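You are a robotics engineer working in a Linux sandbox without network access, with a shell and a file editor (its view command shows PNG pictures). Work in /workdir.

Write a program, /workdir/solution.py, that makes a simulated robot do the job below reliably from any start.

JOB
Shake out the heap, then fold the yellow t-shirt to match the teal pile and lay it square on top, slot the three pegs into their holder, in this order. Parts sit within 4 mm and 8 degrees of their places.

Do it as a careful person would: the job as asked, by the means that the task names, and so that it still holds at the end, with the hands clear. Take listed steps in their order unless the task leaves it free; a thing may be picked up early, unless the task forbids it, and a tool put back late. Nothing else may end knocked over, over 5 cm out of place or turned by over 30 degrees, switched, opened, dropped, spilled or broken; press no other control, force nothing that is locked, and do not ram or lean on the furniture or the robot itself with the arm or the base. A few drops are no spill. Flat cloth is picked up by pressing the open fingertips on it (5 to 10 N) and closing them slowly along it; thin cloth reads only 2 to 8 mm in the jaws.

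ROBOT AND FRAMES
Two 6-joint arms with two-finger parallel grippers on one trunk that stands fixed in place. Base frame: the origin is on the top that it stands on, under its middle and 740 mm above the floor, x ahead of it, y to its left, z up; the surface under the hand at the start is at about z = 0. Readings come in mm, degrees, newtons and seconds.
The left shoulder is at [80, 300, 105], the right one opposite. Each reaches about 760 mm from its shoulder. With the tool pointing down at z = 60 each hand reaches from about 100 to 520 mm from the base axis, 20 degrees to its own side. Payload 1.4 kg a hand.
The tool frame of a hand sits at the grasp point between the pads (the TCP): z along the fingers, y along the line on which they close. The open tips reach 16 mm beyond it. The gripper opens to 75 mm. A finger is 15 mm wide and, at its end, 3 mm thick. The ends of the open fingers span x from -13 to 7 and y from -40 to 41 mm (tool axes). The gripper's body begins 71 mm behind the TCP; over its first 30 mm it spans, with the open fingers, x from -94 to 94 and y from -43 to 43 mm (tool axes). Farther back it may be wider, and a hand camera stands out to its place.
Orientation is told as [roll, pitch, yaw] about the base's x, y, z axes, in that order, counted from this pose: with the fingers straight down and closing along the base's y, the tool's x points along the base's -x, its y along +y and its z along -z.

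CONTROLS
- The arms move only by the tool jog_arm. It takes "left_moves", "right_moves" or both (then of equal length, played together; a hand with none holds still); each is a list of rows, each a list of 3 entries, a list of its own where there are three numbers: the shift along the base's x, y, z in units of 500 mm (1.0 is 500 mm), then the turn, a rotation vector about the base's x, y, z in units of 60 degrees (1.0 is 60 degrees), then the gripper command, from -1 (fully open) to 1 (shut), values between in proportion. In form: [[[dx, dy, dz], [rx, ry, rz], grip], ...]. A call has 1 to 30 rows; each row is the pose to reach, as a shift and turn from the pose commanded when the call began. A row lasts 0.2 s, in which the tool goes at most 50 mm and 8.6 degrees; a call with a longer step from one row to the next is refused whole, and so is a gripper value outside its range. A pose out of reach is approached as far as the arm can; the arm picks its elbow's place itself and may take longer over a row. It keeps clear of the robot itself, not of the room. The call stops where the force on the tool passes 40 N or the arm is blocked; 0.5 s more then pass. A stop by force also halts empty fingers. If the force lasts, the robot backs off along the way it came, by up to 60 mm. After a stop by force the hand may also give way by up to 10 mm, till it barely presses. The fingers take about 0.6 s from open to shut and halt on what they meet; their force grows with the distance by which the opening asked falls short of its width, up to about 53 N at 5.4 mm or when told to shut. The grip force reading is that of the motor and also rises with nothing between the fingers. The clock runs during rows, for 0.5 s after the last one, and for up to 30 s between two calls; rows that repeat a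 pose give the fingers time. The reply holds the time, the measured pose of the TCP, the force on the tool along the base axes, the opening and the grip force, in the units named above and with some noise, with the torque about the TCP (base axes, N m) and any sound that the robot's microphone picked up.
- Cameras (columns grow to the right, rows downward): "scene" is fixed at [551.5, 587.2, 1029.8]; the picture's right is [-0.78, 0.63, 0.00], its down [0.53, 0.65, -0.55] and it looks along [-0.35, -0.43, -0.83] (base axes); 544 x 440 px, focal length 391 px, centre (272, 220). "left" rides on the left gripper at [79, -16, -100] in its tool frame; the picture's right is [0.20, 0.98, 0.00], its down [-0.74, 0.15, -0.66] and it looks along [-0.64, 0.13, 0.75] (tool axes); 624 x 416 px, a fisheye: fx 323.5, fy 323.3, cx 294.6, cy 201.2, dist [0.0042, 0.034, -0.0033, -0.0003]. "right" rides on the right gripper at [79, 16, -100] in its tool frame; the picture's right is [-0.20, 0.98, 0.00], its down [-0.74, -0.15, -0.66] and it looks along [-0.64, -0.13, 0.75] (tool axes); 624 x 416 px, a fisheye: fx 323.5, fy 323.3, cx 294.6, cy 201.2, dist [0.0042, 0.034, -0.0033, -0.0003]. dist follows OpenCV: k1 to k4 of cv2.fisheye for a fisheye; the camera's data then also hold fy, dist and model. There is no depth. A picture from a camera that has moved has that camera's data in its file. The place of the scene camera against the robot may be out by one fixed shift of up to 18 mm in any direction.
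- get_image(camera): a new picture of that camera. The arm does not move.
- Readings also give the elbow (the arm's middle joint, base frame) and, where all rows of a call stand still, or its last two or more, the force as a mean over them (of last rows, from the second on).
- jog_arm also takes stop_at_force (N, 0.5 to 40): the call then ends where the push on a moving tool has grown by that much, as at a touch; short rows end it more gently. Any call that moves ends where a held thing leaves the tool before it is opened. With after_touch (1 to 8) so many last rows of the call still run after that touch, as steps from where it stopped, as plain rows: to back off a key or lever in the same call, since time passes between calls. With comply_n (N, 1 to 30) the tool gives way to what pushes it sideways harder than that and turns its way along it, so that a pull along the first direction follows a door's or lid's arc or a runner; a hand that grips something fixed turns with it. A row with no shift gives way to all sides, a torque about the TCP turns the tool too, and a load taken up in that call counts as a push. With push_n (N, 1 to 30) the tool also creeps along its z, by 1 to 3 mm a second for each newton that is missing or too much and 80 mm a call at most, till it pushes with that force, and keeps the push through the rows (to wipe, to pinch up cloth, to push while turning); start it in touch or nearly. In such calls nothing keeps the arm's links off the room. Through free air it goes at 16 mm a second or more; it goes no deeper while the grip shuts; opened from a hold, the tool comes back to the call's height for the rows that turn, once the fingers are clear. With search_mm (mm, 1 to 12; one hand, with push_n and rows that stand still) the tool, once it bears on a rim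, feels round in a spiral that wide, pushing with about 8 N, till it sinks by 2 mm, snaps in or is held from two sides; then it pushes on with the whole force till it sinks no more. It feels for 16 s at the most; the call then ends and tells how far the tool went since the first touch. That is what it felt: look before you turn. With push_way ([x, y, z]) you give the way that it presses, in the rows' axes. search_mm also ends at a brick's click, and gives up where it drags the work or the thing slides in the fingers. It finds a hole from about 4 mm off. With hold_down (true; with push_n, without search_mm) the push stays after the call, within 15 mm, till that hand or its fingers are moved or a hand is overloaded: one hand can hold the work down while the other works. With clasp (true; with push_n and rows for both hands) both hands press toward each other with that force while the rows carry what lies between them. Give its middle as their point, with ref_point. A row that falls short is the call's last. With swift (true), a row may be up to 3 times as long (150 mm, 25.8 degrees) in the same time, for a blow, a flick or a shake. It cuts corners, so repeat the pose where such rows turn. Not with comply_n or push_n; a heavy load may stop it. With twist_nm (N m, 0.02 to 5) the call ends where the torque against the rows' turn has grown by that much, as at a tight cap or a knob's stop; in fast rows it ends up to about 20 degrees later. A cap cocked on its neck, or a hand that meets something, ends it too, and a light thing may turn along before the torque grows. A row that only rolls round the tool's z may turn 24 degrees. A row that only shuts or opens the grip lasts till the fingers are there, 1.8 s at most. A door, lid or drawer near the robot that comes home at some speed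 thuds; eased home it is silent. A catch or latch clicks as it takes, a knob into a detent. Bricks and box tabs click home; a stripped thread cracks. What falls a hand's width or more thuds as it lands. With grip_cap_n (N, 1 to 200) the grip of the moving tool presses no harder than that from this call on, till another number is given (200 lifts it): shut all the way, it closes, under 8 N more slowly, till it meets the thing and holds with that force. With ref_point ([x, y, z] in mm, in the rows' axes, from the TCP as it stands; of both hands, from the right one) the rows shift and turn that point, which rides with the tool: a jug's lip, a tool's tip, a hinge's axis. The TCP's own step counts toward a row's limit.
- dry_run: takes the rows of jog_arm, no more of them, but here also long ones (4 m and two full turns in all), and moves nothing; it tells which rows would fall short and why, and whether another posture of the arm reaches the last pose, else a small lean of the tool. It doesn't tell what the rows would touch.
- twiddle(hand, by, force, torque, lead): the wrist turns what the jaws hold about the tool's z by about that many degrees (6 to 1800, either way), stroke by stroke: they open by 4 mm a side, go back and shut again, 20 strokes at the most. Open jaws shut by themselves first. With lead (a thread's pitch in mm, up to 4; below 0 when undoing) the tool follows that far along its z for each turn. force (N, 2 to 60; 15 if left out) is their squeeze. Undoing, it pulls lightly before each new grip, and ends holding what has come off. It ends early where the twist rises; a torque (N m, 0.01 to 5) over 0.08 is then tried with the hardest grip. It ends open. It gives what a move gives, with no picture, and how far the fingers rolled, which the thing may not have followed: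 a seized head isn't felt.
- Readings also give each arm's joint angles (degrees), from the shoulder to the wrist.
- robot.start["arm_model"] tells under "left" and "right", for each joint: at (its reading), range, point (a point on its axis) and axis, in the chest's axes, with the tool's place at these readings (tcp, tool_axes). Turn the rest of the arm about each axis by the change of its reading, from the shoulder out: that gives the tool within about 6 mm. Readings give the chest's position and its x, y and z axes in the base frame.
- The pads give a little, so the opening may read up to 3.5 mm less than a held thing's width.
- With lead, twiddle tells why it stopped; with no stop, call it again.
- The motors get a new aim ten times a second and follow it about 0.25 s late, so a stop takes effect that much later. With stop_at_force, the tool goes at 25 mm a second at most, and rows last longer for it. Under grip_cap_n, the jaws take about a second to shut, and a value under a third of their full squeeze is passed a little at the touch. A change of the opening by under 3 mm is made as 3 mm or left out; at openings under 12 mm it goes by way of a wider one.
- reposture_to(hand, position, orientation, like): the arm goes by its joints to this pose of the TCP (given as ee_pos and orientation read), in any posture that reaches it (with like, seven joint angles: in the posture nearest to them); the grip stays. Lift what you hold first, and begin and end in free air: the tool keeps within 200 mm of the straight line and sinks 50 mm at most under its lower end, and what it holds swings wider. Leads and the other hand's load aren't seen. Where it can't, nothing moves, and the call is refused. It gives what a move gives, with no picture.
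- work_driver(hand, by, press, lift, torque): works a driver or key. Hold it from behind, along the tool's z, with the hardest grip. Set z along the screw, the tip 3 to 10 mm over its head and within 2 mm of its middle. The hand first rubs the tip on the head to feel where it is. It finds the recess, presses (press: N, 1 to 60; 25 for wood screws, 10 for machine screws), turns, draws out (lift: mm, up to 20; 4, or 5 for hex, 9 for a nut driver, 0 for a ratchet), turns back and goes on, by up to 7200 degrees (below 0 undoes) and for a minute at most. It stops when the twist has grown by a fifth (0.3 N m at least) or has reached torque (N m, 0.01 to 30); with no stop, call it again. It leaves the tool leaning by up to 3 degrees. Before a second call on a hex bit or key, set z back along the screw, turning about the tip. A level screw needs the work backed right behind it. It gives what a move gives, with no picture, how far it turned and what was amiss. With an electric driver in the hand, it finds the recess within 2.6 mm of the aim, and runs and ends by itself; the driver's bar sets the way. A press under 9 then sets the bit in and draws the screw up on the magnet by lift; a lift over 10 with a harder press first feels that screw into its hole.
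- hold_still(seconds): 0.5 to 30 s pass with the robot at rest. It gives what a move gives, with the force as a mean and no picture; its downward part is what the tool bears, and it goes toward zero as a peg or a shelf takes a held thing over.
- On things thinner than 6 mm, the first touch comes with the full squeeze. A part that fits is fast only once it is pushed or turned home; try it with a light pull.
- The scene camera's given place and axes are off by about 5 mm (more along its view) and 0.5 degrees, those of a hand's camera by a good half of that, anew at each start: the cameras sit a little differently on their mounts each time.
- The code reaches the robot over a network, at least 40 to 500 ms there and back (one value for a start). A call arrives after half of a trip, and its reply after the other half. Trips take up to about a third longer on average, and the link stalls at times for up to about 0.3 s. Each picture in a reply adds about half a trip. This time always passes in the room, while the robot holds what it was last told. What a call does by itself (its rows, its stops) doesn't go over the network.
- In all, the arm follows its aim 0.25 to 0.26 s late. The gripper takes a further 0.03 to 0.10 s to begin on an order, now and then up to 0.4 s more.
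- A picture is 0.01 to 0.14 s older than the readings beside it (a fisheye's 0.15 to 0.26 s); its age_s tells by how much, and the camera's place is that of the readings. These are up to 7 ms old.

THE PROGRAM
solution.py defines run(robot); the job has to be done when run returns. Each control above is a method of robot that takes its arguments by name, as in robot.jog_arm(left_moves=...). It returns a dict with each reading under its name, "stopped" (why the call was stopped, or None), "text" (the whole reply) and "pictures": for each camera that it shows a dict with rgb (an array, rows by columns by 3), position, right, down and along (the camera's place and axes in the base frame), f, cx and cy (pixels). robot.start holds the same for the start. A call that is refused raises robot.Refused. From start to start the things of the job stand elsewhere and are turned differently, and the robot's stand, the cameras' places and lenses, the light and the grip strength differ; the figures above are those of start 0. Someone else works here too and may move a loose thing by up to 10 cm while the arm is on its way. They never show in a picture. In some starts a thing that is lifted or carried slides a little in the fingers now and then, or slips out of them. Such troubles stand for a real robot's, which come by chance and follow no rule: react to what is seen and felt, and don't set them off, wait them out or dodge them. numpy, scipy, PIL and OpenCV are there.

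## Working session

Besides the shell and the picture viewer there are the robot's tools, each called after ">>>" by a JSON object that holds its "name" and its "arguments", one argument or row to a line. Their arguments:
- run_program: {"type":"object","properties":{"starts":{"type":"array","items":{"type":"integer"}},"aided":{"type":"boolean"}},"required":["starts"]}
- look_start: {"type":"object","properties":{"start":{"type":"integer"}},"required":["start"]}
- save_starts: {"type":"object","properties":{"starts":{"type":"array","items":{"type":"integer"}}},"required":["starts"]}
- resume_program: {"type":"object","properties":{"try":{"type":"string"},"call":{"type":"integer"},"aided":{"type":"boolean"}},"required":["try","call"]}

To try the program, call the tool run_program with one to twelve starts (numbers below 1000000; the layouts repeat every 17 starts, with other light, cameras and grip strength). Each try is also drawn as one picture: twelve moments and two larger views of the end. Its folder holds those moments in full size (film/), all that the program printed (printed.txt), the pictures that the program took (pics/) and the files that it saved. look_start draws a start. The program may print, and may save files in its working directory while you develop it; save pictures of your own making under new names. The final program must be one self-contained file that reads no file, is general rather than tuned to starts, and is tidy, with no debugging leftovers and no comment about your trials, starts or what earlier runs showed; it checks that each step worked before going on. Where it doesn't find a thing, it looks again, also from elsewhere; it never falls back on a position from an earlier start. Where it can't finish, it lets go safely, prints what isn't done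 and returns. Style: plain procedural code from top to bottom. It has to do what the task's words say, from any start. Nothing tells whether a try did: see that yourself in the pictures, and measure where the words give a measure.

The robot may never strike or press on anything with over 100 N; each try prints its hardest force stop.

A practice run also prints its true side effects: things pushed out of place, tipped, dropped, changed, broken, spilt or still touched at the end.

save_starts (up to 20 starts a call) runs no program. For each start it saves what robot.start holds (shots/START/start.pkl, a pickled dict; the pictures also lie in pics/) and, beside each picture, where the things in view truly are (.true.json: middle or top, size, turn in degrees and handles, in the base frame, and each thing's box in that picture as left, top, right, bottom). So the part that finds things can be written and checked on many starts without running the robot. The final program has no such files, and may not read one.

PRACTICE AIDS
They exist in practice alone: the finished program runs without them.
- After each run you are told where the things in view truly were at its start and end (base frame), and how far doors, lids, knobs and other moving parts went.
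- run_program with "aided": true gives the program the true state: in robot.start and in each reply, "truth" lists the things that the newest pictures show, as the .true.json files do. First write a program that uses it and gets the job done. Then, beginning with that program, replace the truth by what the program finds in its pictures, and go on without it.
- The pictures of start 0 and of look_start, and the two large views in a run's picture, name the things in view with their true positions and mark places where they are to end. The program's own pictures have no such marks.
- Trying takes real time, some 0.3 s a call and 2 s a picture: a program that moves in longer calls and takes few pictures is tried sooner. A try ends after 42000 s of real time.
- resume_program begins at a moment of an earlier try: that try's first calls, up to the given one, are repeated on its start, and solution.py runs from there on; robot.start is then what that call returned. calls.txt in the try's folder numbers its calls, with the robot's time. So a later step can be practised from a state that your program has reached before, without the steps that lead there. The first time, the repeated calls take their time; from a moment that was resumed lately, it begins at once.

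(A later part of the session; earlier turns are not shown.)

>>> {"name": "run_program", "arguments": {
  "starts": [68,80,82,70,71,73,75,76,77,79,81,83],
  "aided": true
}}

```text
start 68: the program ran to its end; ended at 723 s after 406 calls; force stops 0; side effects: none; picture: runs/038_start68/film.png
truly, at the start (base frame, mm): yellow t-shirt middle [357.0, 336.0, 33.0], its own corners (two of the hem, then the upper outer ends) [[292.0, 333.0, 2.0], [347.0, 331.0, 1.0], [385.0, 238.0, 1.0], [300.0, 414.0, 6.0]], the middle of its top edge [439.0, 330.0, 2.0], 20% lying open; peg holder middle [497.0, -245.0, 8.0], turned 90.0 degrees; red peg middle [495.0, -444.0, 17.0], turned 80.0 degrees; red peg middle [503.0, -398.0, 17.0], turned 80.0 degrees; red peg middle [511.0, -351.0, 17.0], turned 80.0 degrees; folded teal t-shirt middle [282.0, -361.0, 39.0], turned 92.0 degrees; folded teal t-shirt middle [283.0, -365.0, 18.0], turned 90.0 degrees; laundry board middle [285.0, -364.0, 4.0], turned 91.0 degrees; clothes peg board middle [503.0, -398.0, 4.0], turned 80.0 degrees; checked napkin middle [223.0, -572.0, 25.0], its own corners [[254.0, -575.0, 1.0], [195.0, -499.0, 5.0], [148.0, -575.0, 39.0], [313.0, -604.0, 2.0]], 20% lying open
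truly, at the end (base frame, mm): yellow t-shirt middle [380.0, 59.0, 5.0], its own corners (two of the hem, then the upper outer ends) [[183.0, -122.0, 13.0], [147.0, 161.0, 2.0], [471.0, 224.0, 2.0], [527.0, -114.0, 1.0]], the middle of its top edge [571.0, 96.0, 2.0], 90% lying open; peg holder middle [496.0, -250.0, 8.0], turned 89.0 degrees; red peg middle [497.0, -249.0, 17.0], turned 89.0 degrees; red peg middle [496.0, -221.0, 17.0], turned 89.0 degrees; red peg middle [496.0, -279.0, 17.0], turned 89.0 degrees; checked napkin middle [223.0, -572.0, 25.0], its own corners [[254.0, -575.0, 1.0], [195.0, -499.0, 5.0], [148.0, -575.0, 39.0], [313.0, -604.0, 2.0]], 20% lying open; folded teal t-shirt middle [282.0, -361.0, 39.0], turned 92.0 degrees; folded teal t-shirt middle [283.0, -365.0, 18.0], turned 90.0 degrees; laundry board middle [285.0, -364.0, 4.0], turned 91.0 degrees; clothes peg board middle [503.0, -398.0, 4.0], turned 80.0 degrees
Done: the shirt
Done: the pegs
flat again

start 80: the program ran to its end; ended at 679 s after 380 calls; force stops 5, the hardest at 40 N; side effects: tee pile was pushed out of place; tee pile was pushed out of place; picture: runs/038_start80/film.png
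truly, at the start (base frame, mm): yellow t-shirt middle [347.0, 324.0, 33.0], its own corners (two of the hem, then the upper outer ends) [[412.0, 327.0, 2.0], [357.0, 329.0, 1.0], [319.0, 422.0, 1.0], [404.0, 246.0, 6.0]], the middle of its top edge [265.0, 330.0, 2.0], 20% lying open; peg holder middle [513.0, -240.0, 8.0], turned 84.0 degrees; red peg middle [509.0, -446.0, 17.0], turned 88.0 degrees; red peg middle [511.0, -399.0, 17.0], turned 88.0 degrees; red peg middle [512.0, -352.0, 17.0], turned 88.0 degrees; folded teal t-shirt middle [280.0, -321.0, 39.0], turned 92.0 degrees; folded teal t-shirt middle [282.0, -325.0, 18.0], turned 89.0 degrees; laundry board middle [283.0, -324.0, 4.0], turned 91.0 degrees; clothes peg board middle [511.0, -399.0, 4.0], turned 88.0 degrees; checked napkin middle [223.0, -572.0, 25.0], its own corners [[254.0, -575.0, 1.0], [195.0, -499.0, 5.0], [148.0, -575.0, 39.0], [313.0, -604.0, 2.0]], 20% lying open
truly, at the end (base frame, mm): yellow t-shirt middle [491.0, 138.0, 10.0], its own corners (two of the hem, then the upper outer ends) [[379.0, 342.0, 2.0], [336.0, 77.0, 2.0], [486.0, -102.0, 11.0], [431.0, 289.0, 5.0]], the middle of its top edge [496.0, 44.0, 2.0], 49% lying open; peg holder middle [513.0, -240.0, 8.0], turned 84.0 degrees; red peg middle [509.0, -446.0, 17.0], turned 88.0 degrees; red peg middle [511.0, -399.0, 17.0], turned 88.0 degrees; red peg middle [512.0, -352.0, 17.0], turned 88.0 degrees; checked napkin middle [223.0, -572.0, 25.0], its own corners [[254.0, -575.0, 1.0], [195.0, -499.0, 5.0], [148.0, -575.0, 39.0], [313.0, -604.0, 2.0]], 20% lying open; folded teal t-shirt middle [302.0, -381.0, 18.0], turned 95.0 degrees; laundry board middle [283.0, -325.0, 4.0], turned 91.0 degrees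; folded teal t-shirt middle [230.0, -271.0, 34.0], turned 93.0 degrees; clothes peg board middle [511.0, -399.0, 4.0], turned 88.0 degrees
Beginning anew, as the shirt does not lie neatly on the pile
Trying again, as the shirt is out of reach
Trying again, as the fingers do not get hold of the cloth
Trying again, as the fingers do not get hold of the cloth
STOPPED Late()

start 82: the program ran to its end; ended at 655 s after 357 calls; force stops 3, the hardest at 43 N; side effects: none; picture: runs/038_start82/film.png
truly, at the start (base frame, mm): yellow t-shirt middle [358.0, 336.0, 32.0], its own corners (two of the hem, then the upper outer ends) [[292.0, 333.0, 2.0], [347.0, 331.0, 1.0], [385.0, 238.0, 1.0], [300.0, 414.0, 6.0]], the middle of its top edge [439.0, 330.0, 2.0], 20% lying open; peg holder middle [512.0, -244.0, 8.0], turned 87.0 degrees; red peg middle [497.0, -437.0, 17.0], turned 90.0 degrees; red peg middle [497.0, -390.0, 17.0], turned 90.0 degrees; red peg middle [497.0, -343.0, 17.0], turned 90.0 degrees; folded teal t-shirt middle [279.0, -366.0, 39.0], turned 93.0 degrees; folded teal t-shirt middle [280.0, -371.0, 18.0], turned 90.0 degrees; clothes peg board middle [497.0, -390.0, 4.0], turned 90.0 degrees; laundry board middle [282.0, -369.0, 4.0], turned 92.0 degrees; checked napkin middle [223.0, -572.0, 25.0], its own corners [[254.0, -575.0, 1.0], [195.0, -499.0, 5.0], [148.0, -575.0, 39.0], [313.0, -604.0, 2.0]], 20% lying open
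truly, at the end (base frame, mm): yellow t-shirt middle [353.0, 185.0, 14.0], its own corners (two of the hem, then the upper outer ends) [[451.0, 40.0, 7.0], [182.0, 51.0, 2.0], [285.0, 307.0, 1.0], [521.0, 147.0, 7.0]], the middle of its top edge [370.0, 154.0, 2.0], 48% lying open; peg holder middle [512.0, -246.0, 8.0], turned 86.0 degrees; red peg middle [497.0, -437.0, 17.0], turned 90.0 degrees; red peg middle [497.0, -390.0, 17.0], turned 90.0 degrees; red peg middle [497.0, -343.0, 17.0], turned 90.0 degrees; checked napkin middle [223.0, -572.0, 25.0], its own corners [[254.0, -575.0, 1.0], [195.0, -499.0, 5.0], [148.0, -575.0, 39.0], [313.0, -604.0, 2.0]], 20% lying open; folded teal t-shirt middle [279.0, -366.0, 39.0], turned 93.0 degrees; folded teal t-shirt middle [280.0, -371.0, 18.0], turned 90.0 degrees; laundry board middle [282.0, -369.0, 4.0], turned 92.0 degrees; clothes peg board middle [497.0, -390.0, 4.0], turned 90.0 degrees
Trying again, as the fingers do not get hold of the cloth
Trying again, as the fingers do not get hold of the cloth
Trying again, as the cloth slipped from the fingers
Trying again, as the fingers do not get hold of the cloth
STOPPED Late()

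start 70: the program ran to its end; ended at 621 s after 345 calls; force stops 0; side effects: none; picture: runs/038_start70/film.png
truly, at the start (base frame, mm): yellow t-shirt middle [357.0, 186.0, 33.0], its own corners (two of the hem, then the upper outer ends) [[292.0, 183.0, 2.0], [347.0, 181.0, 1.0], [385.0, 88.0, 1.0], [300.0, 264.0, 6.0]], the middle of its top edge [439.0, 180.0, 2.0], 20% lying open; peg holder middle [494.0, -391.0, 8.0], turned 91.0 degrees; red peg middle [490.0, -585.0, 17.0], turned 87.0 degrees; red peg middle [493.0, -538.0, 17.0], turned 87.0 degrees; red peg middle [495.0, -491.0, 17.0], turned 87.0 degrees; folded teal t-shirt middle [284.0, -519.0, 39.0], turned 90.0 degrees; folded teal t-shirt middle [285.0, -522.0, 18.0], turned 88.0 degrees; laundry board middle [287.0, -522.0, 4.0], turned 89.0 degrees; checked napkin middle [223.0, -722.0, 25.0], its own corners [[254.0, -725.0, 1.0], [195.0, -649.0, 5.0], [148.0, -725.0, 39.0], [313.0, -754.0, 2.0]], 20% lying open; clothes peg board middle [493.0, -538.0, 4.0], turned 87.0 degrees
truly, at the end (base frame, mm): yellow t-shirt middle [366.0, -22.0, 10.0], its own corners (two of the hem, then the upper outer ends) [[306.0, 161.0, 2.0], [532.0, 152.0, 8.0], [501.0, -159.0, 10.0], [345.0, -47.0, 5.0]], the middle of its top edge [281.0, -125.0, 2.0], 65% lying open; peg holder middle [494.0, -391.0, 8.0], turned 91.0 degrees; red peg middle [490.0, -585.0, 17.0], turned 87.0 degrees; red peg middle [493.0, -538.0, 17.0], turned 87.0 degrees; red peg middle [495.0, -491.0, 17.0], turned 87.0 degrees; folded teal t-shirt middle [284.0, -519.0, 39.0], turned 90.0 degrees; folded teal t-shirt middle [285.0, -522.0, 18.0], turned 88.0 degrees; laundry board middle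 [287.0, -522.0, 4.0], turned 89.0 degrees; checked napkin middle [223.0, -722.0, 25.0], its own corners [[254.0, -725.0, 1.0], [195.0, -649.0, 5.0], [148.0, -725.0, 39.0], [313.0, -754.0, 2.0]], 20% lying open; clothes peg board middle [493.0, -538.0, 4.0], turned 87.0 degrees
STOPPED Late()

start 71: the program ran to its end; ended at 847 s after 525 calls; force stops 0; side effects: none; picture: runs/038_start71/film.png
truly, at the start (base frame, mm): yellow t-shirt middle [357.0, 186.0, 33.0], its own corners (two of the hem, then the upper outer ends) [[292.0, 183.0, 2.0], [347.0, 181.0, 1.0], [385.0, 88.0, 1.0], [300.0, 264.0, 6.0]], the middle of its top edge [439.0, 180.0, 2.0], 20% lying open; peg holder middle [493.0, -392.0, 8.0], turned 84.0 degrees; red peg middle [497.0, -587.0, 17.0], turned 90.0 degrees; red peg middle [497.0, -540.0, 17.0], turned 90.0 degrees; red peg middle [497.0, -493.0, 17.0], turned 90.0 degrees; folded teal t-shirt middle [282.0, -498.0, 39.0], turned 91.0 degrees; folded teal t-shirt middle [284.0, -501.0, 18.0], turned 89.0 degrees; laundry board middle [285.0, -501.0, 4.0], turned 90.0 degrees; checked napkin middle [223.0, -722.0, 25.0], its own corners [[254.0, -725.0, 1.0], [195.0, -649.0, 5.0], [148.0, -725.0, 39.0], [313.0, -754.0, 2.0]], 20% lying open; clothes peg board middle [497.0, -540.0, 4.0], turned 90.0 degrees
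truly, at the end (base frame, mm): yellow t-shirt middle [409.0, 4.0, 11.0], its own corners (two of the hem, then the upper outer ends) [[402.0, 125.0, 23.0], [434.0, 177.0, 2.0], [253.0, 109.0, 1.0], [530.0, -182.0, 17.0]], the middle of its top edge [350.0, -115.0, 2.0], 56% lying open; peg holder middle [490.0, -397.0, 8.0], turned 82.0 degrees; red peg middle [487.0, -427.0, 17.0], turned 82.0 degrees; red peg middle [492.0, -398.0, 17.0], turned 82.0 degrees; red peg middle [493.0, -368.0, 17.0], turned 82.0 degrees; folded teal t-shirt middle [282.0, -498.0, 39.0], turned 91.0 degrees; folded teal t-shirt middle [284.0, -501.0, 18.0], turned 89.0 degrees; laundry board middle [285.0, -501.0, 4.0], turned 90.0 degrees; checked napkin middle [223.0, -722.0, 25.0], its own corners [[254.0, -725.0, 1.0], [195.0, -649.0, 5.0], [148.0, -725.0, 39.0], [313.0, -754.0, 2.0]], 20% lying open; clothes peg board middle [497.0, -540.0, 4.0], turned 90.0 degrees
Done: the shirt
Trying again, as the peg does not go into its slot
Done: the pegs
Trying again, as the fingers do not get hold of the cloth
STOPPED Late()

start 73: the program ran to its end; ended at 806 s after 409 calls; force stops 0; side effects: none; picture: runs/038_start73/film.png
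truly, at the start (base frame, mm): yellow t-shirt middle [357.0, 186.0, 33.0], its own corners (two of the hem, then the upper outer ends) [[292.0, 183.0, 2.0], [347.0, 181.0, 1.0], [385.0, 88.0, 1.0], [300.0, 264.0, 6.0]], the middle of its top edge [439.0, 180.0, 2.0], 20% lying open; peg holder middle [497.0, -395.0, 8.0], turned 90.0 degrees; red peg middle [505.0, -593.0, 17.0], turned 95.0 degrees; red peg middle [500.0, -546.0, 17.0], turned 95.0 degrees; red peg middle [496.0, -500.0, 17.0], turned 95.0 degrees; folded teal t-shirt middle [282.0, -486.0, 39.0], turned 89.0 degrees; folded teal t-shirt middle [284.0, -488.0, 18.0], turned 87.0 degrees; laundry board middle [285.0, -489.0, 4.0], turned 88.0 degrees; checked napkin middle [223.0, -722.0, 25.0], its own corners [[254.0, -725.0, 1.0], [195.0, -649.0, 5.0], [148.0, -725.0, 39.0], [313.0, -754.0, 2.0]], 20% lying open; clothes peg board middle [500.0, -546.0, 4.0], turned 95.0 degrees
truly, at the end (base frame, mm): yellow t-shirt middle [390.0, -5.0, 5.0], its own corners (two of the hem, then the upper outer ends) [[164.0, -159.0, 6.0], [171.0, 146.0, 4.0], [462.0, 198.0, 1.0], [488.0, -207.0, 1.0]], the middle of its top edge [585.0, -8.0, 2.0], 93% lying open; peg holder middle [502.0, -395.0, 8.0], turned 88.0 degrees; red peg middle [503.0, -424.0, 17.0], turned 88.0 degrees; red peg middle [503.0, -395.0, 17.0], turned 88.0 degrees; red peg middle [505.0, -366.0, 17.0], turned 88.0 degrees; checked napkin middle [223.0, -722.0, 25.0], its own corners [[254.0, -725.0, 1.0], [195.0, -649.0, 5.0], [148.0, -725.0, 39.0], [313.0, -754.0, 2.0]], 20% lying open; folded teal t-shirt middle [282.0, -486.0, 39.0], turned 89.0 degrees; folded teal t-shirt middle [283.0, -488.0, 18.0], turned 87.0 degrees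; laundry board middle [285.0, -489.0, 4.0], turned 88.0 degrees
Done: the shirt
Done: the pegs
flat again

start 75: the program ran to its end; ended at 716 s after 407 calls; force stops 1, the hardest at 40 N; side effects: none; picture: runs/038_start75/film.png
truly, at the start (base frame, mm): yellow t-shirt middle [357.0, 186.0, 33.0], its own corners (two of the hem, then the upper outer ends) [[292.0, 183.0, 2.0], [347.0, 181.0, 1.0], [385.0, 88.0, 1.0], [300.0, 264.0, 6.0]], the middle of its top edge [439.0, 180.0, 2.0], 20% lying open; peg holder middle [508.0, -397.0, 8.0], turned 94.0 degrees; red peg middle [499.0, -595.0, 17.0], turned 94.0 degrees; red peg middle [496.0, -548.0, 17.0], turned 94.0 degrees; red peg middle [493.0, -501.0, 17.0], turned 94.0 degrees; folded teal t-shirt middle [281.0, -501.0, 39.0], turned 88.0 degrees; folded teal t-shirt middle [282.0, -502.0, 18.0], turned 86.0 degrees; laundry board middle [283.0, -504.0, 4.0], turned 87.0 degrees; checked napkin middle [223.0, -722.0, 25.0], its own corners [[254.0, -725.0, 1.0], [195.0, -649.0, 5.0], [148.0, -725.0, 39.0], [313.0, -754.0, 2.0]], 20% lying open; clothes peg board middle [496.0, -548.0, 4.0], turned 94.0 degrees
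truly, at the end (base frame, mm): yellow t-shirt middle [296.0, -497.0, 64.0], its own corners (two of the hem, then the upper outer ends) [[207.0, -520.0, 57.0], [220.0, -467.0, 53.0], [245.0, -532.0, 80.0], [276.0, -489.0, 56.0]], the middle of its top edge [183.0, -495.0, 51.0], 26% lying open; peg holder middle [510.0, -396.0, 8.0], turned 94.0 degrees; red peg middle [513.0, -426.0, 17.0], turned 93.0 degrees; red peg middle [511.0, -396.0, 17.0], turned 94.0 degrees; red peg middle [508.0, -366.0, 17.0], turned 94.0 degrees; folded teal t-shirt middle [281.0, -501.0, 39.0], turned 88.0 degrees; folded teal t-shirt middle [282.0, -502.0, 18.0], turned 86.0 degrees; laundry board middle [283.0, -504.0, 4.0], turned 87.0 degrees; checked napkin middle [223.0, -722.0, 25.0], its own corners [[254.0, -725.0, 1.0], [195.0, -649.0, 5.0], [148.0, -725.0, 39.0], [313.0, -754.0, 2.0]], 20% lying open; clothes peg board middle [496.0, -548.0, 4.0], turned 94.0 degrees
Trying again, as the cloth slipped from the fingers
Done: the shirt
Trying again, as the holder is not where it was seen
Done: the pegs

start 76: the program ran to its end; ended at 705 s after 349 calls; force stops 0; side effects: none; picture: runs/038_start76/film.png
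truly, at the start (base frame, mm): yellow t-shirt middle [347.0, 174.0, 33.0], its own corners (two of the hem, then the upper outer ends) [[412.0, 177.0, 2.0], [357.0, 179.0, 1.0], [319.0, 272.0, 1.0], [404.0, 96.0, 6.0]], the middle of its top edge [265.0, 180.0, 2.0], 20% lying open; peg holder middle [497.0, -396.0, 8.0], turned 86.0 degrees; red peg middle [497.0, -587.0, 17.0], turned 90.0 degrees; red peg middle [497.0, -540.0, 17.0], turned 90.0 degrees; red peg middle [497.0, -493.0, 17.0], turned 90.0 degrees; folded teal t-shirt middle [284.0, -476.0, 39.0], turned 95.0 degrees; folded teal t-shirt middle [283.0, -482.0, 18.0], turned 92.0 degrees; laundry board middle [287.0, -479.0, 4.0], turned 93.0 degrees; checked napkin middle [223.0, -722.0, 25.0], its own corners [[254.0, -725.0, 1.0], [195.0, -649.0, 5.0], [148.0, -725.0, 39.0], [313.0, -754.0, 2.0]], 20% lying open; clothes peg board middle [497.0, -540.0, 4.0], turned 90.0 degrees
truly, at the end (base frame, mm): yellow t-shirt middle [388.0, -6.0, 4.0], its own corners (two of the hem, then the upper outer ends) [[162.0, -156.0, 2.0], [170.0, 157.0, 6.0], [511.0, 225.0, 9.0], [470.0, -192.0, 6.0]], the middle of its top edge [584.0, -16.0, 2.0], 97% lying open; peg holder middle [497.0, -396.0, 8.0], turned 86.0 degrees; red peg middle [497.0, -587.0, 17.0], turned 90.0 degrees; red peg middle [497.0, -540.0, 17.0], turned 90.0 degrees; red peg middle [497.0, -493.0, 17.0], turned 90.0 degrees; folded teal t-shirt middle [284.0, -477.0, 39.0], turned 95.0 degrees; folded teal t-shirt middle [283.0, -482.0, 18.0], turned 92.0 degrees; laundry board middle [287.0, -479.0, 4.0], turned 93.0 degrees; checked napkin middle [223.0, -722.0, 25.0], its own corners [[254.0, -725.0, 1.0], [195.0, -649.0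, 5.0], [148.0, -725.0, 39.0], [313.0, -754.0, 2.0]], 20% lying open; clothes peg board middle [497.0, -540.0, 4.0], turned 90.0 degrees
Beginning anew, as the shirt does not lie neatly on the pile
STOPPED Late()

start 77: the program ran to its end; ended at 834 s after 458 calls; force stops 0; side effects: none; picture: runs/038_start77/film.png
truly, at the start (base frame, mm): yellow t-shirt middle [357.0, 186.0, 33.0], its own corners (two of the hem, then the upper outer ends) [[292.0, 183.0, 2.0], [347.0, 181.0, 1.0], [385.0, 88.0, 1.0], [300.0, 264.0, 6.0]], the middle of its top edge [439.0, 180.0, 2.0], 20% lying open; peg holder middle [497.0, -395.0, 8.0], turned 90.0 degrees; red peg middle [497.0, -587.0, 17.0], turned 90.0 degrees; red peg middle [497.0, -540.0, 17.0], turned 90.0 degrees; red peg middle [497.0, -493.0, 17.0], turned 90.0 degrees; folded teal t-shirt middle [278.0, -443.0, 39.0], turned 88.0 degrees; folded teal t-shirt middle [279.0, -444.0, 18.0], turned 86.0 degrees; laundry board middle [280.0, -446.0, 4.0], turned 87.0 degrees; checked napkin middle [223.0, -722.0, 25.0], its own corners [[254.0, -725.0, 1.0], [195.0, -649.0, 5.0], [148.0, -725.0, 39.0], [313.0, -754.0, 2.0]], 20% lying open; clothes peg board middle [497.0, -540.0, 4.0], turned 90.0 degrees
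truly, at the end (base frame, mm): yellow t-shirt middle [302.0, -458.0, 67.0], its own corners (two of the hem, then the upper outer ends) [[194.0, -488.0, 56.0], [219.0, -422.0, 59.0], [292.0, -470.0, 65.0], [341.0, -468.0, 63.0]], the middle of its top edge [191.0, -454.0, 51.0], 23% lying open; peg holder middle [500.0, -400.0, 8.0], turned 90.0 degrees; red peg middle [501.0, -430.0, 17.0], turned 91.0 degrees; red peg middle [501.0, -399.0, 17.0], turned 90.0 degrees; red peg middle [500.0, -369.0, 17.0], turned 91.0 degrees; folded teal t-shirt middle [278.0, -443.0, 39.0], turned 88.0 degrees; folded teal t-shirt middle [279.0, -444.0, 18.0], turned 86.0 degrees; laundry board middle [280.0, -446.0, 4.0], turned 87.0 degrees; checked napkin middle [223.0, -722.0, 25.0], its own corners [[254.0, -725.0, 1.0], [195.0, -649.0, 5.0], [148.0, -725.0, 39.0], [313.0, -754.0, 2.0]], 20% lying open; clothes peg board middle [497.0, -540.0, 4.0], turned 90.0 degrees
Beginning anew, as the shirt does not lie neatly on the pile
Not done: the shirt - the shirt does not lie neatly on the pile
Done: the pegs

start 79: the program ran to its end; ended at 712 s after 408 calls; force stops 0; side effects: none; picture: runs/038_start79/film.png
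truly, at the start (base frame, mm): yellow t-shirt middle [357.0, 186.0, 33.0], its own corners (two of the hem, then the upper outer ends) [[292.0, 183.0, 2.0], [347.0, 181.0, 1.0], [385.0, 88.0, 1.0], [300.0, 264.0, 6.0]], the middle of its top edge [439.0, 180.0, 2.0], 20% lying open; peg holder middle [497.0, -395.0, 8.0], turned 90.0 degrees; red peg middle [497.0, -587.0, 17.0], turned 90.0 degrees; red peg middle [497.0, -540.0, 17.0], turned 90.0 degrees; red peg middle [497.0, -493.0, 17.0], turned 90.0 degrees; folded teal t-shirt middle [274.0, -459.0, 39.0], turned 100.0 degrees; folded teal t-shirt middle [275.0, -469.0, 18.0], turned 97.0 degrees; laundry board middle [278.0, -462.0, 4.0], turned 98.0 degrees; checked napkin middle [223.0, -722.0, 25.0], its own corners [[254.0, -725.0, 1.0], [195.0, -649.0, 5.0], [148.0, -725.0, 39.0], [313.0, -754.0, 2.0]], 20% lying open; clothes peg board middle [497.0, -540.0, 4.0], turned 90.0 degrees
truly, at the end (base frame, mm): yellow t-shirt middle [388.0, -8.0, 5.0], its own corners (two of the hem, then the upper outer ends) [[198.0, -154.0, 2.0], [164.0, 147.0, 14.0], [527.0, 159.0, 10.0], [466.0, -146.0, 1.0]], the middle of its top edge [579.0, -8.0, 2.0], 87% lying open; peg holder middle [498.0, -404.0, 8.0], turned 89.0 degrees; red peg middle [498.0, -434.0, 17.0], turned 89.0 degrees; red peg middle [499.0, -404.0, 17.0], turned 89.0 degrees; red peg middle [499.0, -374.0, 17.0], turned 89.0 degrees; checked napkin middle [223.0, -722.0, 25.0], its own corners [[254.0, -725.0, 1.0], [195.0, -649.0, 5.0], [148.0, -725.0, 39.0], [313.0, -754.0, 2.0]], 20% lying open; folded teal t-shirt middle [274.0, -460.0, 39.0], turned 100.0 degrees; folded teal t-shirt middle [275.0, -469.0, 18.0], turned 97.0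 degrees; laundry board middle [277.0, -462.0, 4.0], turned 98.0 degrees
Done: the shirt
Done: the pegs
flat again

start 81: the program ran to its end; ended at 732 s after 444 calls; force stops 0; side effects: none; picture: runs/038_start81/film.png
truly, at the start (base frame, mm): yellow t-shirt middle [347.0, 174.0, 33.0], its own corners (two of the hem, then the upper outer ends) [[412.0, 177.0, 2.0], [357.0, 179.0, 1.0], [319.0, 272.0, 1.0], [404.0, 96.0, 6.0]], the middle of its top edge [265.0, 180.0, 2.0], 20% lying open; peg holder middle [505.0, -397.0, 8.0], turned 88.0 degrees; red peg middle [489.0, -597.0, 17.0], turned 89.0 degrees; red peg middle [489.0, -550.0, 17.0], turned 89.0 degrees; red peg middle [490.0, -503.0, 17.0], turned 89.0 degrees; folded teal t-shirt middle [279.0, -495.0, 39.0], turned 89.0 degrees; folded teal t-shirt middle [280.0, -497.0, 18.0], turned 87.0 degrees; laundry board middle [281.0, -498.0, 4.0], turned 88.0 degrees; checked napkin middle [223.0, -722.0, 25.0], its own corners [[254.0, -725.0, 1.0], [195.0, -649.0, 5.0], [148.0, -725.0, 39.0], [313.0, -754.0, 2.0]], 20% lying open; clothes peg board middle [489.0, -550.0, 4.0], turned 89.0 degrees
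truly, at the end (base frame, mm): yellow t-shirt middle [300.0, -490.0, 66.0], its own corners (two of the hem, then the upper outer ends) [[198.0, -517.0, 60.0], [222.0, -464.0, 64.0], [299.0, -483.0, 61.0], [325.0, -503.0, 59.0]], the middle of its top edge [189.0, -479.0, 56.0], 24% lying open; peg holder middle [506.0, -406.0, 8.0], turned 86.0 degrees; red peg middle [505.0, -435.0, 17.0], turned 86.0 degrees; red peg middle [508.0, -405.0, 17.0], turned 86.0 degrees; red peg middle [509.0, -375.0, 17.0], turned 87.0 degrees; folded teal t-shirt middle [279.0, -495.0, 39.0], turned 89.0 degrees; folded teal t-shirt middle [280.0, -497.0, 18.0], turned 87.0 degrees; laundry board middle [281.0, -498.0, 4.0], turned 88.0 degrees; checked napkin middle [223.0, -722.0, 25.0], its own corners [[254.0, -725.0, 1.0], [195.0, -649.0, 5.0], [148.0, -725.0, 39.0], [313.0, -754.0, 2.0]], 20% lying open; clothes peg board middle [489.0, -550.0, 4.0], turned 89.0 degrees
Beginning anew, as the shirt does not lie neatly on the pile
Done: the shirt
Done: the pegs

start 83: the program ran to its end; ended at 902 s after 445 calls; force stops 0; side effects: none; picture: runs/038_start83/film.png
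truly, at the start (base frame, mm): yellow t-shirt middle [347.0, 174.0, 33.0], its own corners (two of the hem, then the upper outer ends) [[412.0, 177.0, 2.0], [357.0, 179.0, 1.0], [319.0, 272.0, 1.0], [404.0, 96.0, 6.0]], the middle of its top edge [265.0, 180.0, 2.0], 20% lying open; peg holder middle [497.0, -395.0, 8.0], turned 90.0 degrees; red peg middle [497.0, -587.0, 17.0], turned 90.0 degrees; red peg middle [497.0, -540.0, 17.0], turned 90.0 degrees; red peg middle [497.0, -493.0, 17.0], turned 90.0 degrees; folded teal t-shirt middle [290.0, -496.0, 39.0], turned 89.0 degrees; folded teal t-shirt middle [291.0, -498.0, 18.0], turned 87.0 degrees; laundry board middle [292.0, -499.0, 4.0], turned 88.0 degrees; checked napkin middle [223.0, -722.0, 25.0], its own corners [[254.0, -725.0, 1.0], [195.0, -649.0, 5.0], [148.0, -725.0, 39.0], [313.0, -754.0, 2.0]], 20% lying open; clothes peg board middle [497.0, -540.0, 4.0], turned 90.0 degrees
truly, at the end (base frame, mm): yellow t-shirt middle [305.0, -491.0, 65.0], its own corners (two of the hem, then the upper outer ends) [[218.0, -527.0, 59.0], [208.0, -471.0, 59.0], [303.0, -504.0, 82.0], [296.0, -502.0, 63.0]], the middle of its top edge [195.0, -473.0, 51.0], 26% lying open; peg holder middle [499.0, -404.0, 8.0], turned 89.0 degrees; red peg middle [498.0, -433.0, 17.0], turned 89.0 degrees; red peg middle [500.0, -404.0, 17.0], turned 88.0 degrees; red peg middle [500.0, -374.0, 17.0], turned 89.0 degrees; checked napkin middle [223.0, -722.0, 25.0], its own corners [[254.0, -725.0, 1.0], [195.0, -649.0, 5.0], [148.0, -725.0, 39.0], [313.0, -754.0, 2.0]], 20% lying open; folded teal t-shirt middle [290.0, -496.0, 39.0], turned 89.0 degrees; folded teal t-shirt middle [291.0, -498.0, 18.0], turned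 87.0 degrees; laundry board middle [292.0, -499.0, 4.0], turned 88.0 degrees
Done: the shirt
Done: the pegs
flat again
```

```bash
cd /workdir; for s in 68 80 82 70 71 73 75 76 77 79 81 83; do echo "== $s"; awk '/^#[0-9]+ /{for(i=1;i<=NF;i++) if($i=="t") t=$(i+1)} /SHAKEN|WAY lay|SETBACK|FAILED|FAULT|REDO|AGAIN|SHIRT END|JOB END|STOPPED|flat\?/{s=$0; gsub(/^ +/,"",s); gsub(/Setback/,"",s); if(s~/flat\?/) s="flat?"; printf "%d:%s | ", t, substr(s,1,44)}' runs/038_start$s/log.txt; echo; done
```

```text
== 68
60:SHAKEN ends 487 | 67:WAY lay | 91:WAY lay | 145:SHAKEN cuffs 414 | 148:WAY lay | 178:flat? | 203:SHAKEN cuffs 429 | 206:WAY lay | 237:flat? | 420:FAULT 0.99 | 424:SHIRT END 424.5 | 541:JOB END 541.6 | 541:REDO | 602:SHAKEN ends 459 | 630:SHAKEN hem 254 | 636:WAY lay | 686:SHAKEN cuffs 420 | 689:WAY lay | 719:flat? | 719:FLAT AGAIN | 
== 80
58:SHAKEN ends 480 | 65:WAY lay | 93:flat? | 290:FAULT 1.38 | 290:FAILED ('the shirt does not lie neatly on th | 372:SHAKEN ends 476 | 374:SETBACK ('the shirt is out of reach') | 403:SHAKEN ends 487 | 431:SHAKEN hem 322 | 437:WAY lay | 461:flat? | 490:SHAKEN cuffs 490 | 493:WAY lay | 522:WAY lay | 550:SETBACK ('the fingers do not get hold of the | 559:WAY lay | 586:SETBACK ('the fingers do not get hold of the | 616:SHAKEN ends 486 | 642:SHAKEN hem 276 | 671:SHAKEN ends 466 | 674:STOPPED Late() | 
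== 82
61:SHAKEN ends 489 | 68:WAY lay | 91:WAY lay | 123:SETBACK ('the fingers do not get hold of the | 131:WAY lay | 163:SETBACK ('the fingers do not get hold of the | 196:SHAKEN ends 492 | 228:SHAKEN hem 437 | 235:WAY lay | 294:SETBACK ('the cloth slipped from the fingers | 326:SHAKEN ends 493 | 354:SHAKEN hem 378 | 389:SETBACK ('the fingers do not get hold of the | 423:SHAKEN ends 496 | 464:SHAKEN hem 429 | 471:WAY lay | 534:SHAKEN cuffs 423 | 561:SHAKEN ends 489 | 589:SHAKEN hem 330 | 619:SHAKEN ends 487 | 625:WAY lay | 650:STOPPED Late() | 
== 70
40:SHAKEN ends 421 | 66:SHAKEN ends 480 | 94:SHAKEN hem 426 | 124:SHAKEN hem 472 | 153:SHAKEN hem 435 | 182:SHAKEN hem 490 | 210:SHAKEN hem 396 | 239:SHAKEN hem 489 | 267:SHAKEN hem 386 | 296:SHAKEN hem 483 | 324:SHAKEN hem 384 | 354:SHAKEN hem 486 | 383:SHAKEN hem 375 | 413:SHAKEN hem 489 | 442:SHAKEN hem 395 | 472:SHAKEN hem 492 | 500:SHAKEN hem 416 | 530:SHAKEN hem 478 | 536:WAY lay | 585:SHAKEN ends 485 | 614:SHAKEN hem 388 | 617:STOPPED Late() | 
== 71
43:SHAKEN ends 488 | 50:WAY lay | 76:WAY lay | 107:flat? | 286:FAULT 0.62 | 289:SHIRT END 289.2 | 501:SETBACK the peg does not go into its slot | 569:JOB END 569.0 | 569:REDO | 626:SHAKEN ends 439 | 653:SHAKEN ends 476 | 683:SETBACK ('the fingers do not get hold of the | 713:SHAKEN ends 495 | 750:SHAKEN hem 386 | 782:SHAKEN hem 489 | 811:SHAKEN hem 468 | 840:SHAKEN hem 445 | 842:STOPPED Late() | 
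== 73
54:SHAKEN ends 450 | 62:WAY lay | 89:WAY lay | 125:flat? | 347:FAULT 0.74 | 351:SHIRT END 351.9 | 561:JOB END 561.9 | 561:REDO | 629:SHAKEN ends 435 | 663:SHAKEN ends 495 | 696:SHAKEN hem 330 | 704:WAY lay | 735:flat? | 764:SHAKEN cuffs 474 | 767:WAY lay | 801:flat? | 801:FLAT AGAIN | 
== 75
64:SHAKEN ends 490 | 106:SHAKEN hem 401 | 135:SHAKEN hem 362 | 169:SETBACK ('the cloth slipped from the fingers | 214:SHAKEN ends 477 | 221:WAY lay | 246:WAY lay | 282:WAY lay | 309:WAY lay | 343:flat? | 547:FAULT 0.83 | 551:SHIRT END 551.1 | 657:SETBACK the holder is not where it was seen | 714:JOB END 714.0 | 
== 76
48:SHAKEN ends 486 | 56:WAY lay | 86:flat? | 299:FAULT 1.09 | 299:FAILED ('the shirt does not lie neatly on th | 364:SHAKEN ends 433 | 394:SHAKEN ends 490 | 424:SHAKEN hem 381 | 454:SHAKEN hem 337 | 484:SHAKEN ends 487 | 516:SHAKEN hem 395 | 547:SHAKEN hem 347 | 554:WAY lay | 579:flat? | 608:SHAKEN cuffs 463 | 610:WAY lay | 643:flat? | 671:SHAKEN cuffs 465 | 673:WAY lay | 700:STOPPED Late() | 
== 77
43:SHAKEN ends 414 | 71:SHAKEN ends 482 | 78:WAY lay | 103:WAY lay | 155:SHAKEN cuffs 479 | 158:WAY lay | 189:flat? | 387:FAULT 1.38 | 387:FAILED ('the shirt does not lie neatly on th | 451:SHAKEN ends 472 | 479:SHAKEN hem 270 | 487:WAY lay | 537:SHAKEN cuffs 496 | 540:WAY lay | 570:flat? | 708:FAULT 1.16 | 708:FAILED ('the shirt does not lie neatly on th | 714:SHIRT END 714.0 | 831:JOB END 831.5 | 
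== 79
43:SHAKEN ends 481 | 50:WAY lay | 73:WAY lay | 105:flat? | 299:FAULT 0.87 | 302:SHIRT END 302.9 | 417:JOB END 417.4 | 417:REDO | 474:SHAKEN ends 407 | 501:SHAKEN ends 490 | 531:SHAKEN hem 410 | 559:SHAKEN hem 340 | 566:WAY lay | 590:flat? | 622:SHAKEN cuffs 374 | 625:WAY lay | 651:flat? | 675:SHAKEN cuffs 413 | 678:WAY lay | 709:flat? | 709:FLAT AGAIN | 
== 81
42:SHAKEN ends 492 | 48:WAY lay | 75:flat? | 250:FAULT 1.12 | 250:FAILED ('the shirt does not lie neatly on th | 310:SHAKEN ends 419 | 344:SHAKEN ends 491 | 371:SHAKEN hem 400 | 399:SHAKEN hem 332 | 405:WAY lay | 432:flat? | 456:SHAKEN cuffs 470 | 458:WAY lay | 486:flat? | 617:FAULT 0.88 | 620:SHIRT END 620.3 | 730:JOB END 730.9 | 
== 83
62:SHAKEN ends 489 | 70:WAY lay | 103:flat? | 321:FAULT 0.61 | 326:SHIRT END 326.3 | 467:JOB END 467.0 | 467:REDO | 539:SHAKEN ends 437 | 570:SHAKEN ends 434 | 602:SHAKEN ends 484 | 633:SHAKEN hem 293 | 642:WAY lay | 673:flat? | 702:SHAKEN cuffs 426 | 705:WAY lay | 738:flat? | 738:FLAT AGAIN | 897:FAULT 0.64 | 
```

```bash
cd /workdir; cat dev/stk2.py; cat dev/seq.py; for s in 68 80 82 70 71 73 75 76 77 79 81 83; do echo "== $s"; grep -E "FOLD|STACK|FAULT" runs/038_start$s/log.txt | cut -c1-170; done
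```

```text
# stk2.py out runs... : stack with pile outline (blue) and yellow mask outline (magenta)
import sys; sys.path.insert(0,'/workdir/dev')
from sh2 import *
ims=[]
for d in sys.argv[2:]:
    L=load(d); Pp=None
    for t,c,r,p in L:
        if t.endswith('stack.see_pile') and c=='right': Pp=p
        if 'stack_fault' in t:
            ctr0=np.array(Pp['position'][:2]); P=ns['footprint'](Pp,ns['teal'],(280,-430),330,2,(38,)); ctr,u=ns['box_of'](P)[:2]; v=ns['left_of'](u); st=.75; n=199.5*st
            im=tv(p,ctr,(n,n),st,58)
            px=lambda P:np.int32(np.round(200-(np.array(P)[...,:2]-ctr)/st))[...,::-1].copy()
            Y=ns['footprint'](p,ns['deep_yellow'],ctr,200,2,(58,))
            for Q,col in ((P,(255,0,0)),(Y,(255,0,255))):
                m=np.uint8(ns['raster'](Q,ctr,200,2)); G=ns['grid'](ctr,200,2)
                for k in cv2.findContours(m,cv2.RETR_EXTERNAL,cv2.CHAIN_APPROX_NONE)[0]: cv2.polylines(im,[px(G[k[:,0,1],k[:,0,0]])],True,col,1)
            ims.append(label(im,'%s #%d'%(d.split('start')[-1],r['n'])))
cv2.imwrite(sys.argv[1],tile([ims[i:i+4] for i in range(0,len(ims),4)]))
# seq.py out runs... : scene views of the shake-outs after undo with truth corners and chosen pinches
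import sys; sys.path.insert(0,'/workdir/dev')
from sh2 import *
rows=[]; st=2.4; c=np.array([350,20.]); half=(260,330)
for d in sys.argv[2:]:
    L=load(d); T=open(d+'/log.txt').read(); row=[]
    k=([i for i,e in enumerate(L) if e[0].endswith("undo")]+[0])[0]*(not os.environ.get("ALL"))
    E=[e for e in L[k:] if e[1]=='scene' and re.search(r'shake_out.see_shirt',e[0])]+[L[-1]]
    for j,(t,cm,r,p) in enumerate(E):
        im=tv(p,c,half,st,5); px=lambda P:tuple(int(v) for v in ((np.array(half)-(np.array(P[:2])-c))/st)[::-1])
        y=[k for k in r['truth'] or [] if 'yellow' in k['name']]
        if y:
            for i,q in enumerate(y[0]['own_corners']): cv2.circle(im,px(q),3,(0,0,255) if i<2 else (255,0,0),-1)
        seg=T.split('TRUTH #%d '%r['n'])[-1]; seg=seg.split('TRUTH #%d '%E[j+1][2]['n'])[0] if j+1<len(E) else ''
        for h,x,yy in re.findall(r'refine (\w+) \[ *(-?\d+)\. +(-?\d+)\.',seg): cv2.circle(im,px((float(x),float(yy))),6,(0,160,0),2)
        f=re.search(r'fit ([\d.]+) width (\d+)',seg); w=re.search(r'WAY (\w+)|(lay_in_lane|lay_crosswise)',seg); sp=re.findall(r'span (\d+)',seg)
        row.append(label(im,'%s #%d %s %s %s %s'%(d.split('start')[-1],r['n'],f[1]+'/'+f[2] if f else '',(w[1] or w[2][4:]) if w else '',sp[-1] if sp else '','SLIP' if 'SETBACK' in seg else '')))
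    rows.append(row)
rows=[r[i:i+7] for r in rows for i in range(0,len(r),7)]
cv2.imwrite(sys.argv[1],tile(rows))
== 68
  FOLD [233.  36.] 8.2 214.0 186.0 larger [-2.  9.] out [3. 2. 5. 1.] fill 0.9 collar 1.26 -7.0
  STACK beyond [-11.   4.   9.   3.] turn -1.0 teal []
  FOLD [ 259. -364.] -0.0 224.0 188.0 larger [ 8. 10.] out [ 6.  2. 15.  6.] fill 0.87 collar 1.74 6.0
  FAULT 0.99
== 80
  FOLD [228.  33.] 8.9 223.0 172.0 larger [ 5. -7.] out [ 1.  1. 12.  2.] fill 0.91 collar 0.99 8.0
  STACK beyond [  4. -21.   3.   4.] turn -4.0 teal []
  FOLD [ 281. -331.] -1.9 232.0 176.0 larger [16. -1.] out [ 5. 14.  9.  1.] fill 0.83 collar 1.36 13.0
  FAULT 1.38
== 82
== 70
== 71
  FOLD [206.   3.] 1.2 228.0 197.0 larger [ 2. 13.] out [3. 3. 6. 1.] fill 0.92 collar 1.18 -7.0
  STACK beyond [ 9. 10.  2.  8.] turn 1.0 teal []
  FOLD [ 272. -498.] 1.4 236.0 200.0 larger [14. 20.] out [3. 2. 9. 3.] fill 0.9 collar 1.54 3.0
  FAULT 0.62
== 73
  FOLD [207.  -3.] -1.1 228.0 181.0 larger [14.  5.] out [ 2.  1. 13.  4.] fill 0.89 collar 1.63 -6.0
  STACK beyond [ 4. -4. -2.  6.] turn -2.0 teal []
  FOLD [ 286. -490.] -2.3 222.0 186.0 larger [ 6. 10.] out [ 3.  3. 11.  4.] fill 0.88 collar 2.43 -10.0
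  FAULT 0.74
== 75
  FOLD [209. -19.] 2.0 234.0 183.0 larger [14.  4.] out [ 3.  1. 12.  2.] fill 0.9 collar 1.57 -2.0
  STACK beyond [-6.  8. -2.  4.] turn 7.0 teal []
  FOLD [ 264. -501.] 5.4 219.0 198.0 larger [ 1. 18.] out [ 2.  7. 12.  4.] fill 0.86 collar 1.74 16.0
  FAULT 0.83
== 76
  FOLD [201.   4.] -3.9 221.0 181.0 larger [ 0. -1.] out [2. 1. 8. 1.] fill 0.91 collar 2.31 18.0
  STACK beyond [-16.   4.  10.   2.] turn -3.0 teal []
  FOLD [ 264. -469.] 4.2 216.0 198.0 larger [-5. 17.] out [ 3.  2.  9. 11.] fill 0.87 collar 2.57 29.0
  FAULT 1.09
== 77
  FOLD [208. -18.] -5.4 232.0 166.0 larger [ 18. -10.] out [ 1.  2. 11.  2.] fill 0.92 collar 0.78 10.0
  STACK beyond [ 14. -21.  -1.  10.] turn -0.0 teal [[ -21.   21.  -11. -166.]]
  FOLD [ 283. -465.] -2.9 233.0 167.0 larger [ 17. -10.] out [1. 3. 9. 1.] fill 0.91 collar 1.15 7.0
  FAULT 1.38
  FOLD [227.   2.] -0.0 222.0 172.0 larger [ 6. -5.] out [2. 2. 9. 0.] fill 0.91 collar 0.93 -3.0
  STACK beyond [  8. -17.  -8.   9.] turn -2.0 teal []
  FOLD [ 286. -463.] -4.8 215.0 179.0 larger [-1.  2.] out [2. 8. 6. 4.] fill 0.87 collar 1.29 -5.0
  FAULT 1.16
== 79
  FOLD [192. -34.] 2.9 220.0 195.0 larger [ 4. 19.] out [ 1.  1. 12.  2.] fill 0.9 collar 1.66 -6.0
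  STACK beyond [ 4. 14.  1.  5.] turn 3.0 teal []
  FOLD [ 260. -451.] 12.7 220.0 203.0 larger [ 4. 26.] out [2. 6. 8. 5.] fill 0.89 collar 2.58 -3.0
  FAULT 0.87
== 81
  FOLD [212. -10.] 4.4 219.0 183.0 larger [1. 7.] out [2. 6. 6. 2.] fill 0.88 collar 1.41 1.0
  STACK beyond [ 2.  5. -6. -7.] turn 2.0 teal []
  FOLD [ 269. -493.] 2.3 220.0 193.0 larger [ 4. 15.] out [ 6.  5. 11. 14.] fill 0.83 collar 1.58 -3.0
  FAULT 1.12
  FOLD [217.  -5.] -0.0 220.0 174.0 larger [ 4. -4.] out [2. 4. 9. 2.] fill 0.9 collar 1.58 -3.0
  STACK beyond [-4.  1. -7. -7.] turn 2.0 teal []
  FOLD [ 264. -487.] 1.9 216.0 184.0 larger [-0.  6.] out [ 1. 13. 13.  2.] fill 0.86 collar 1.43 15.0
  FAULT 0.88
== 83
  FOLD [220.   4.] -6.3 219.0 183.0 larger [1. 3.] out [ 1.  3. 11.  3.] fill 0.9 collar 0.81 2.0
  STACK beyond [ 6.  6. -7. -1.] turn 1.0 teal []
  FOLD [ 298. -487.] 1.2 217.0 189.0 larger [ 1. 11.] out [1. 5. 8. 5.] fill 0.9 collar 1.41 1.0
  FAULT 0.61
  FOLD [218.   5.] -1.9 217.0 176.0 larger [ 1. -2.] out [1. 1. 6. 1.] fill 0.92 collar 0.92 21.0
  STACK beyond [ 7.  5. -4. -5.] turn 0.0 teal []
  FOLD [ 296. -488.] -0.0 222.0 186.0 larger [4. 8.] out [ 1.  2.  9. 10.] fill 0.88 collar 1.36 17.0
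  FAULT 0.64
```

```bash
cd /workdir; python dev/stk2.py /tmp/a.png runs/038_start{68,80,71,73,75,76,77,79,81,83}; ALL=1 python dev/seq.py /tmp/b.png runs/038_start70 runs/038_start75; ALL=1 python dev/seq.py /tmp/c.png runs/038_start82 runs/038_start80
```

```text
Traceback (most recent call last):
  File "/workdir/dev/stk2.py", line 10, in <module>
    ctr0=np.array(Pp['position'][:2]); P=ns['footprint'](Pp,ns['teal'],(280,-430),330,2,(38,)); ctr,u=ns['box_of'](P)[:2]; v=ns['left_of'](u); st=.75; n=199.5*st
                  ~~^^^^^^^^^^^^
TypeError: 'NoneType' object is not subscriptable
```

View /tmp/a.png

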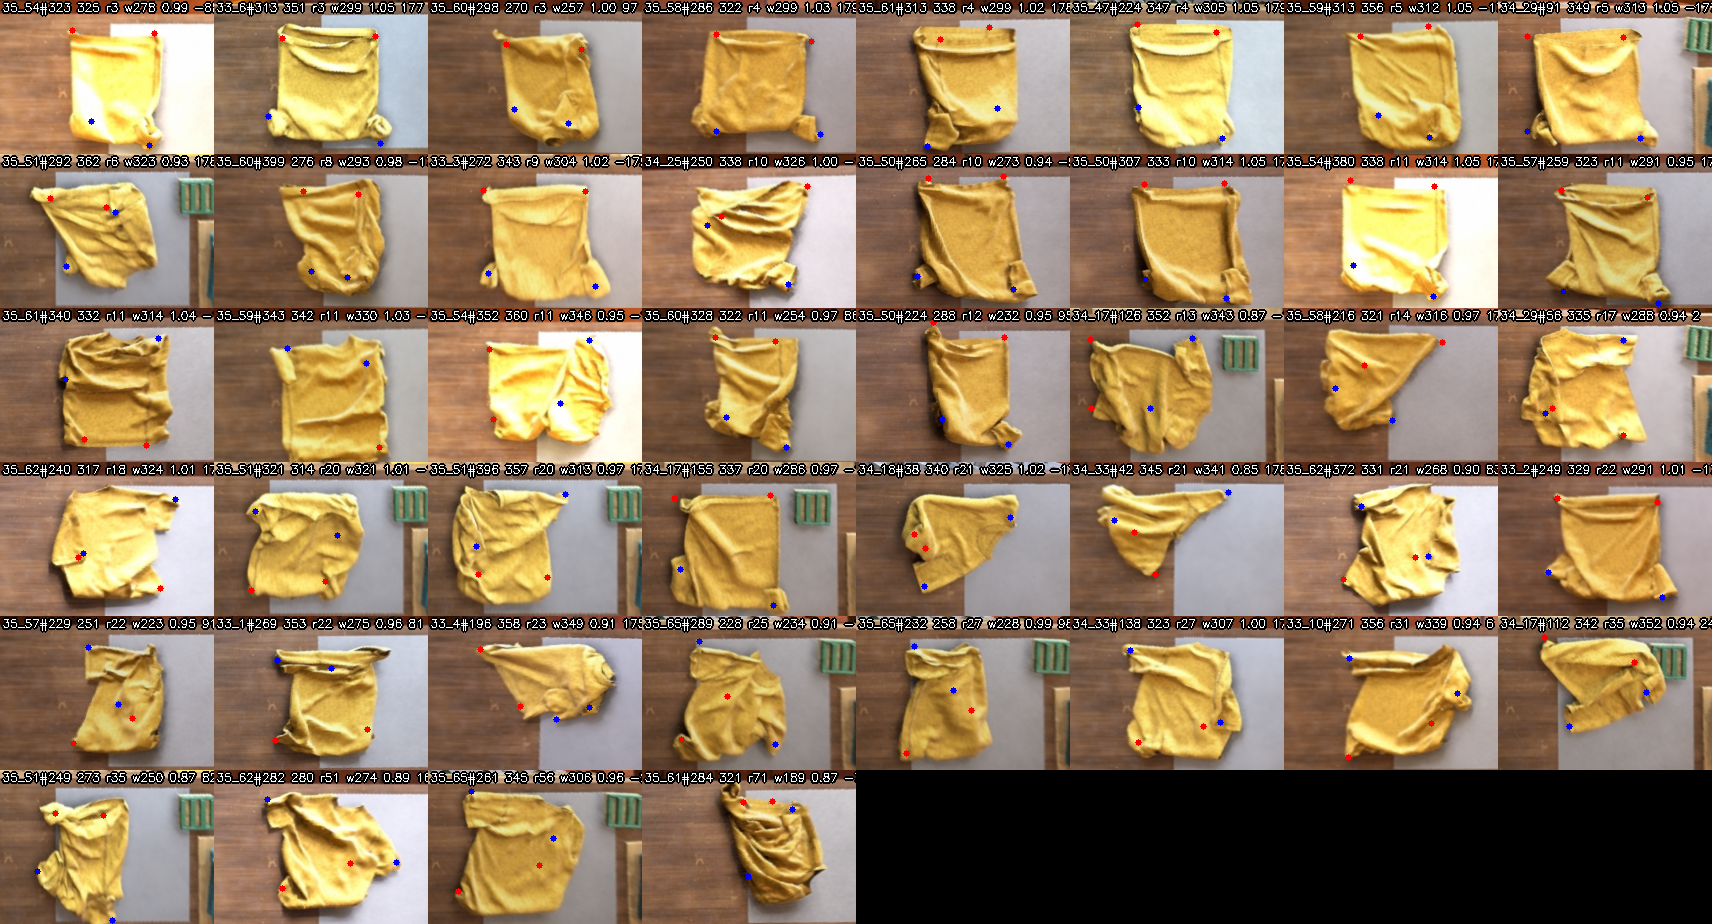

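```bash
cd /workdir; sed -i "s/t.endswith('stack.see_pile') and c=='right'/re.search(r'(stack.see_pile|\\\\.stack\$|^stack)',t) and 'fault' not in t and c=='right' and r['right_ee_pos'][2]>200/" dev/stk2.py; sed -i "s/re.search(r'shake_out.see_shirt',e\[0\])/re.search(r'shake_out',e[0])/; s/f=re.search(r'fit (\[\\\\d.\]+) width (\\\\d+)',seg)/f=re.search(r'(fit|far hem) ([\\\\d.]+)',seg)/; s/f\[1\]+'\/'+f\[2\] if f/f[2] if f/" dev/seq.py; python dev/stk2.py /tmp/a.png runs/038_start{68,80,71,73,75,76,77,79,81,83}; ALL=1 python dev/seq.py /tmp/b.png runs/038_start70 runs/038_start75; ALL=1 python dev/seq.py /tmp/c.png runs/038_start82 runs/038_start80
```

```text
(no output)
```

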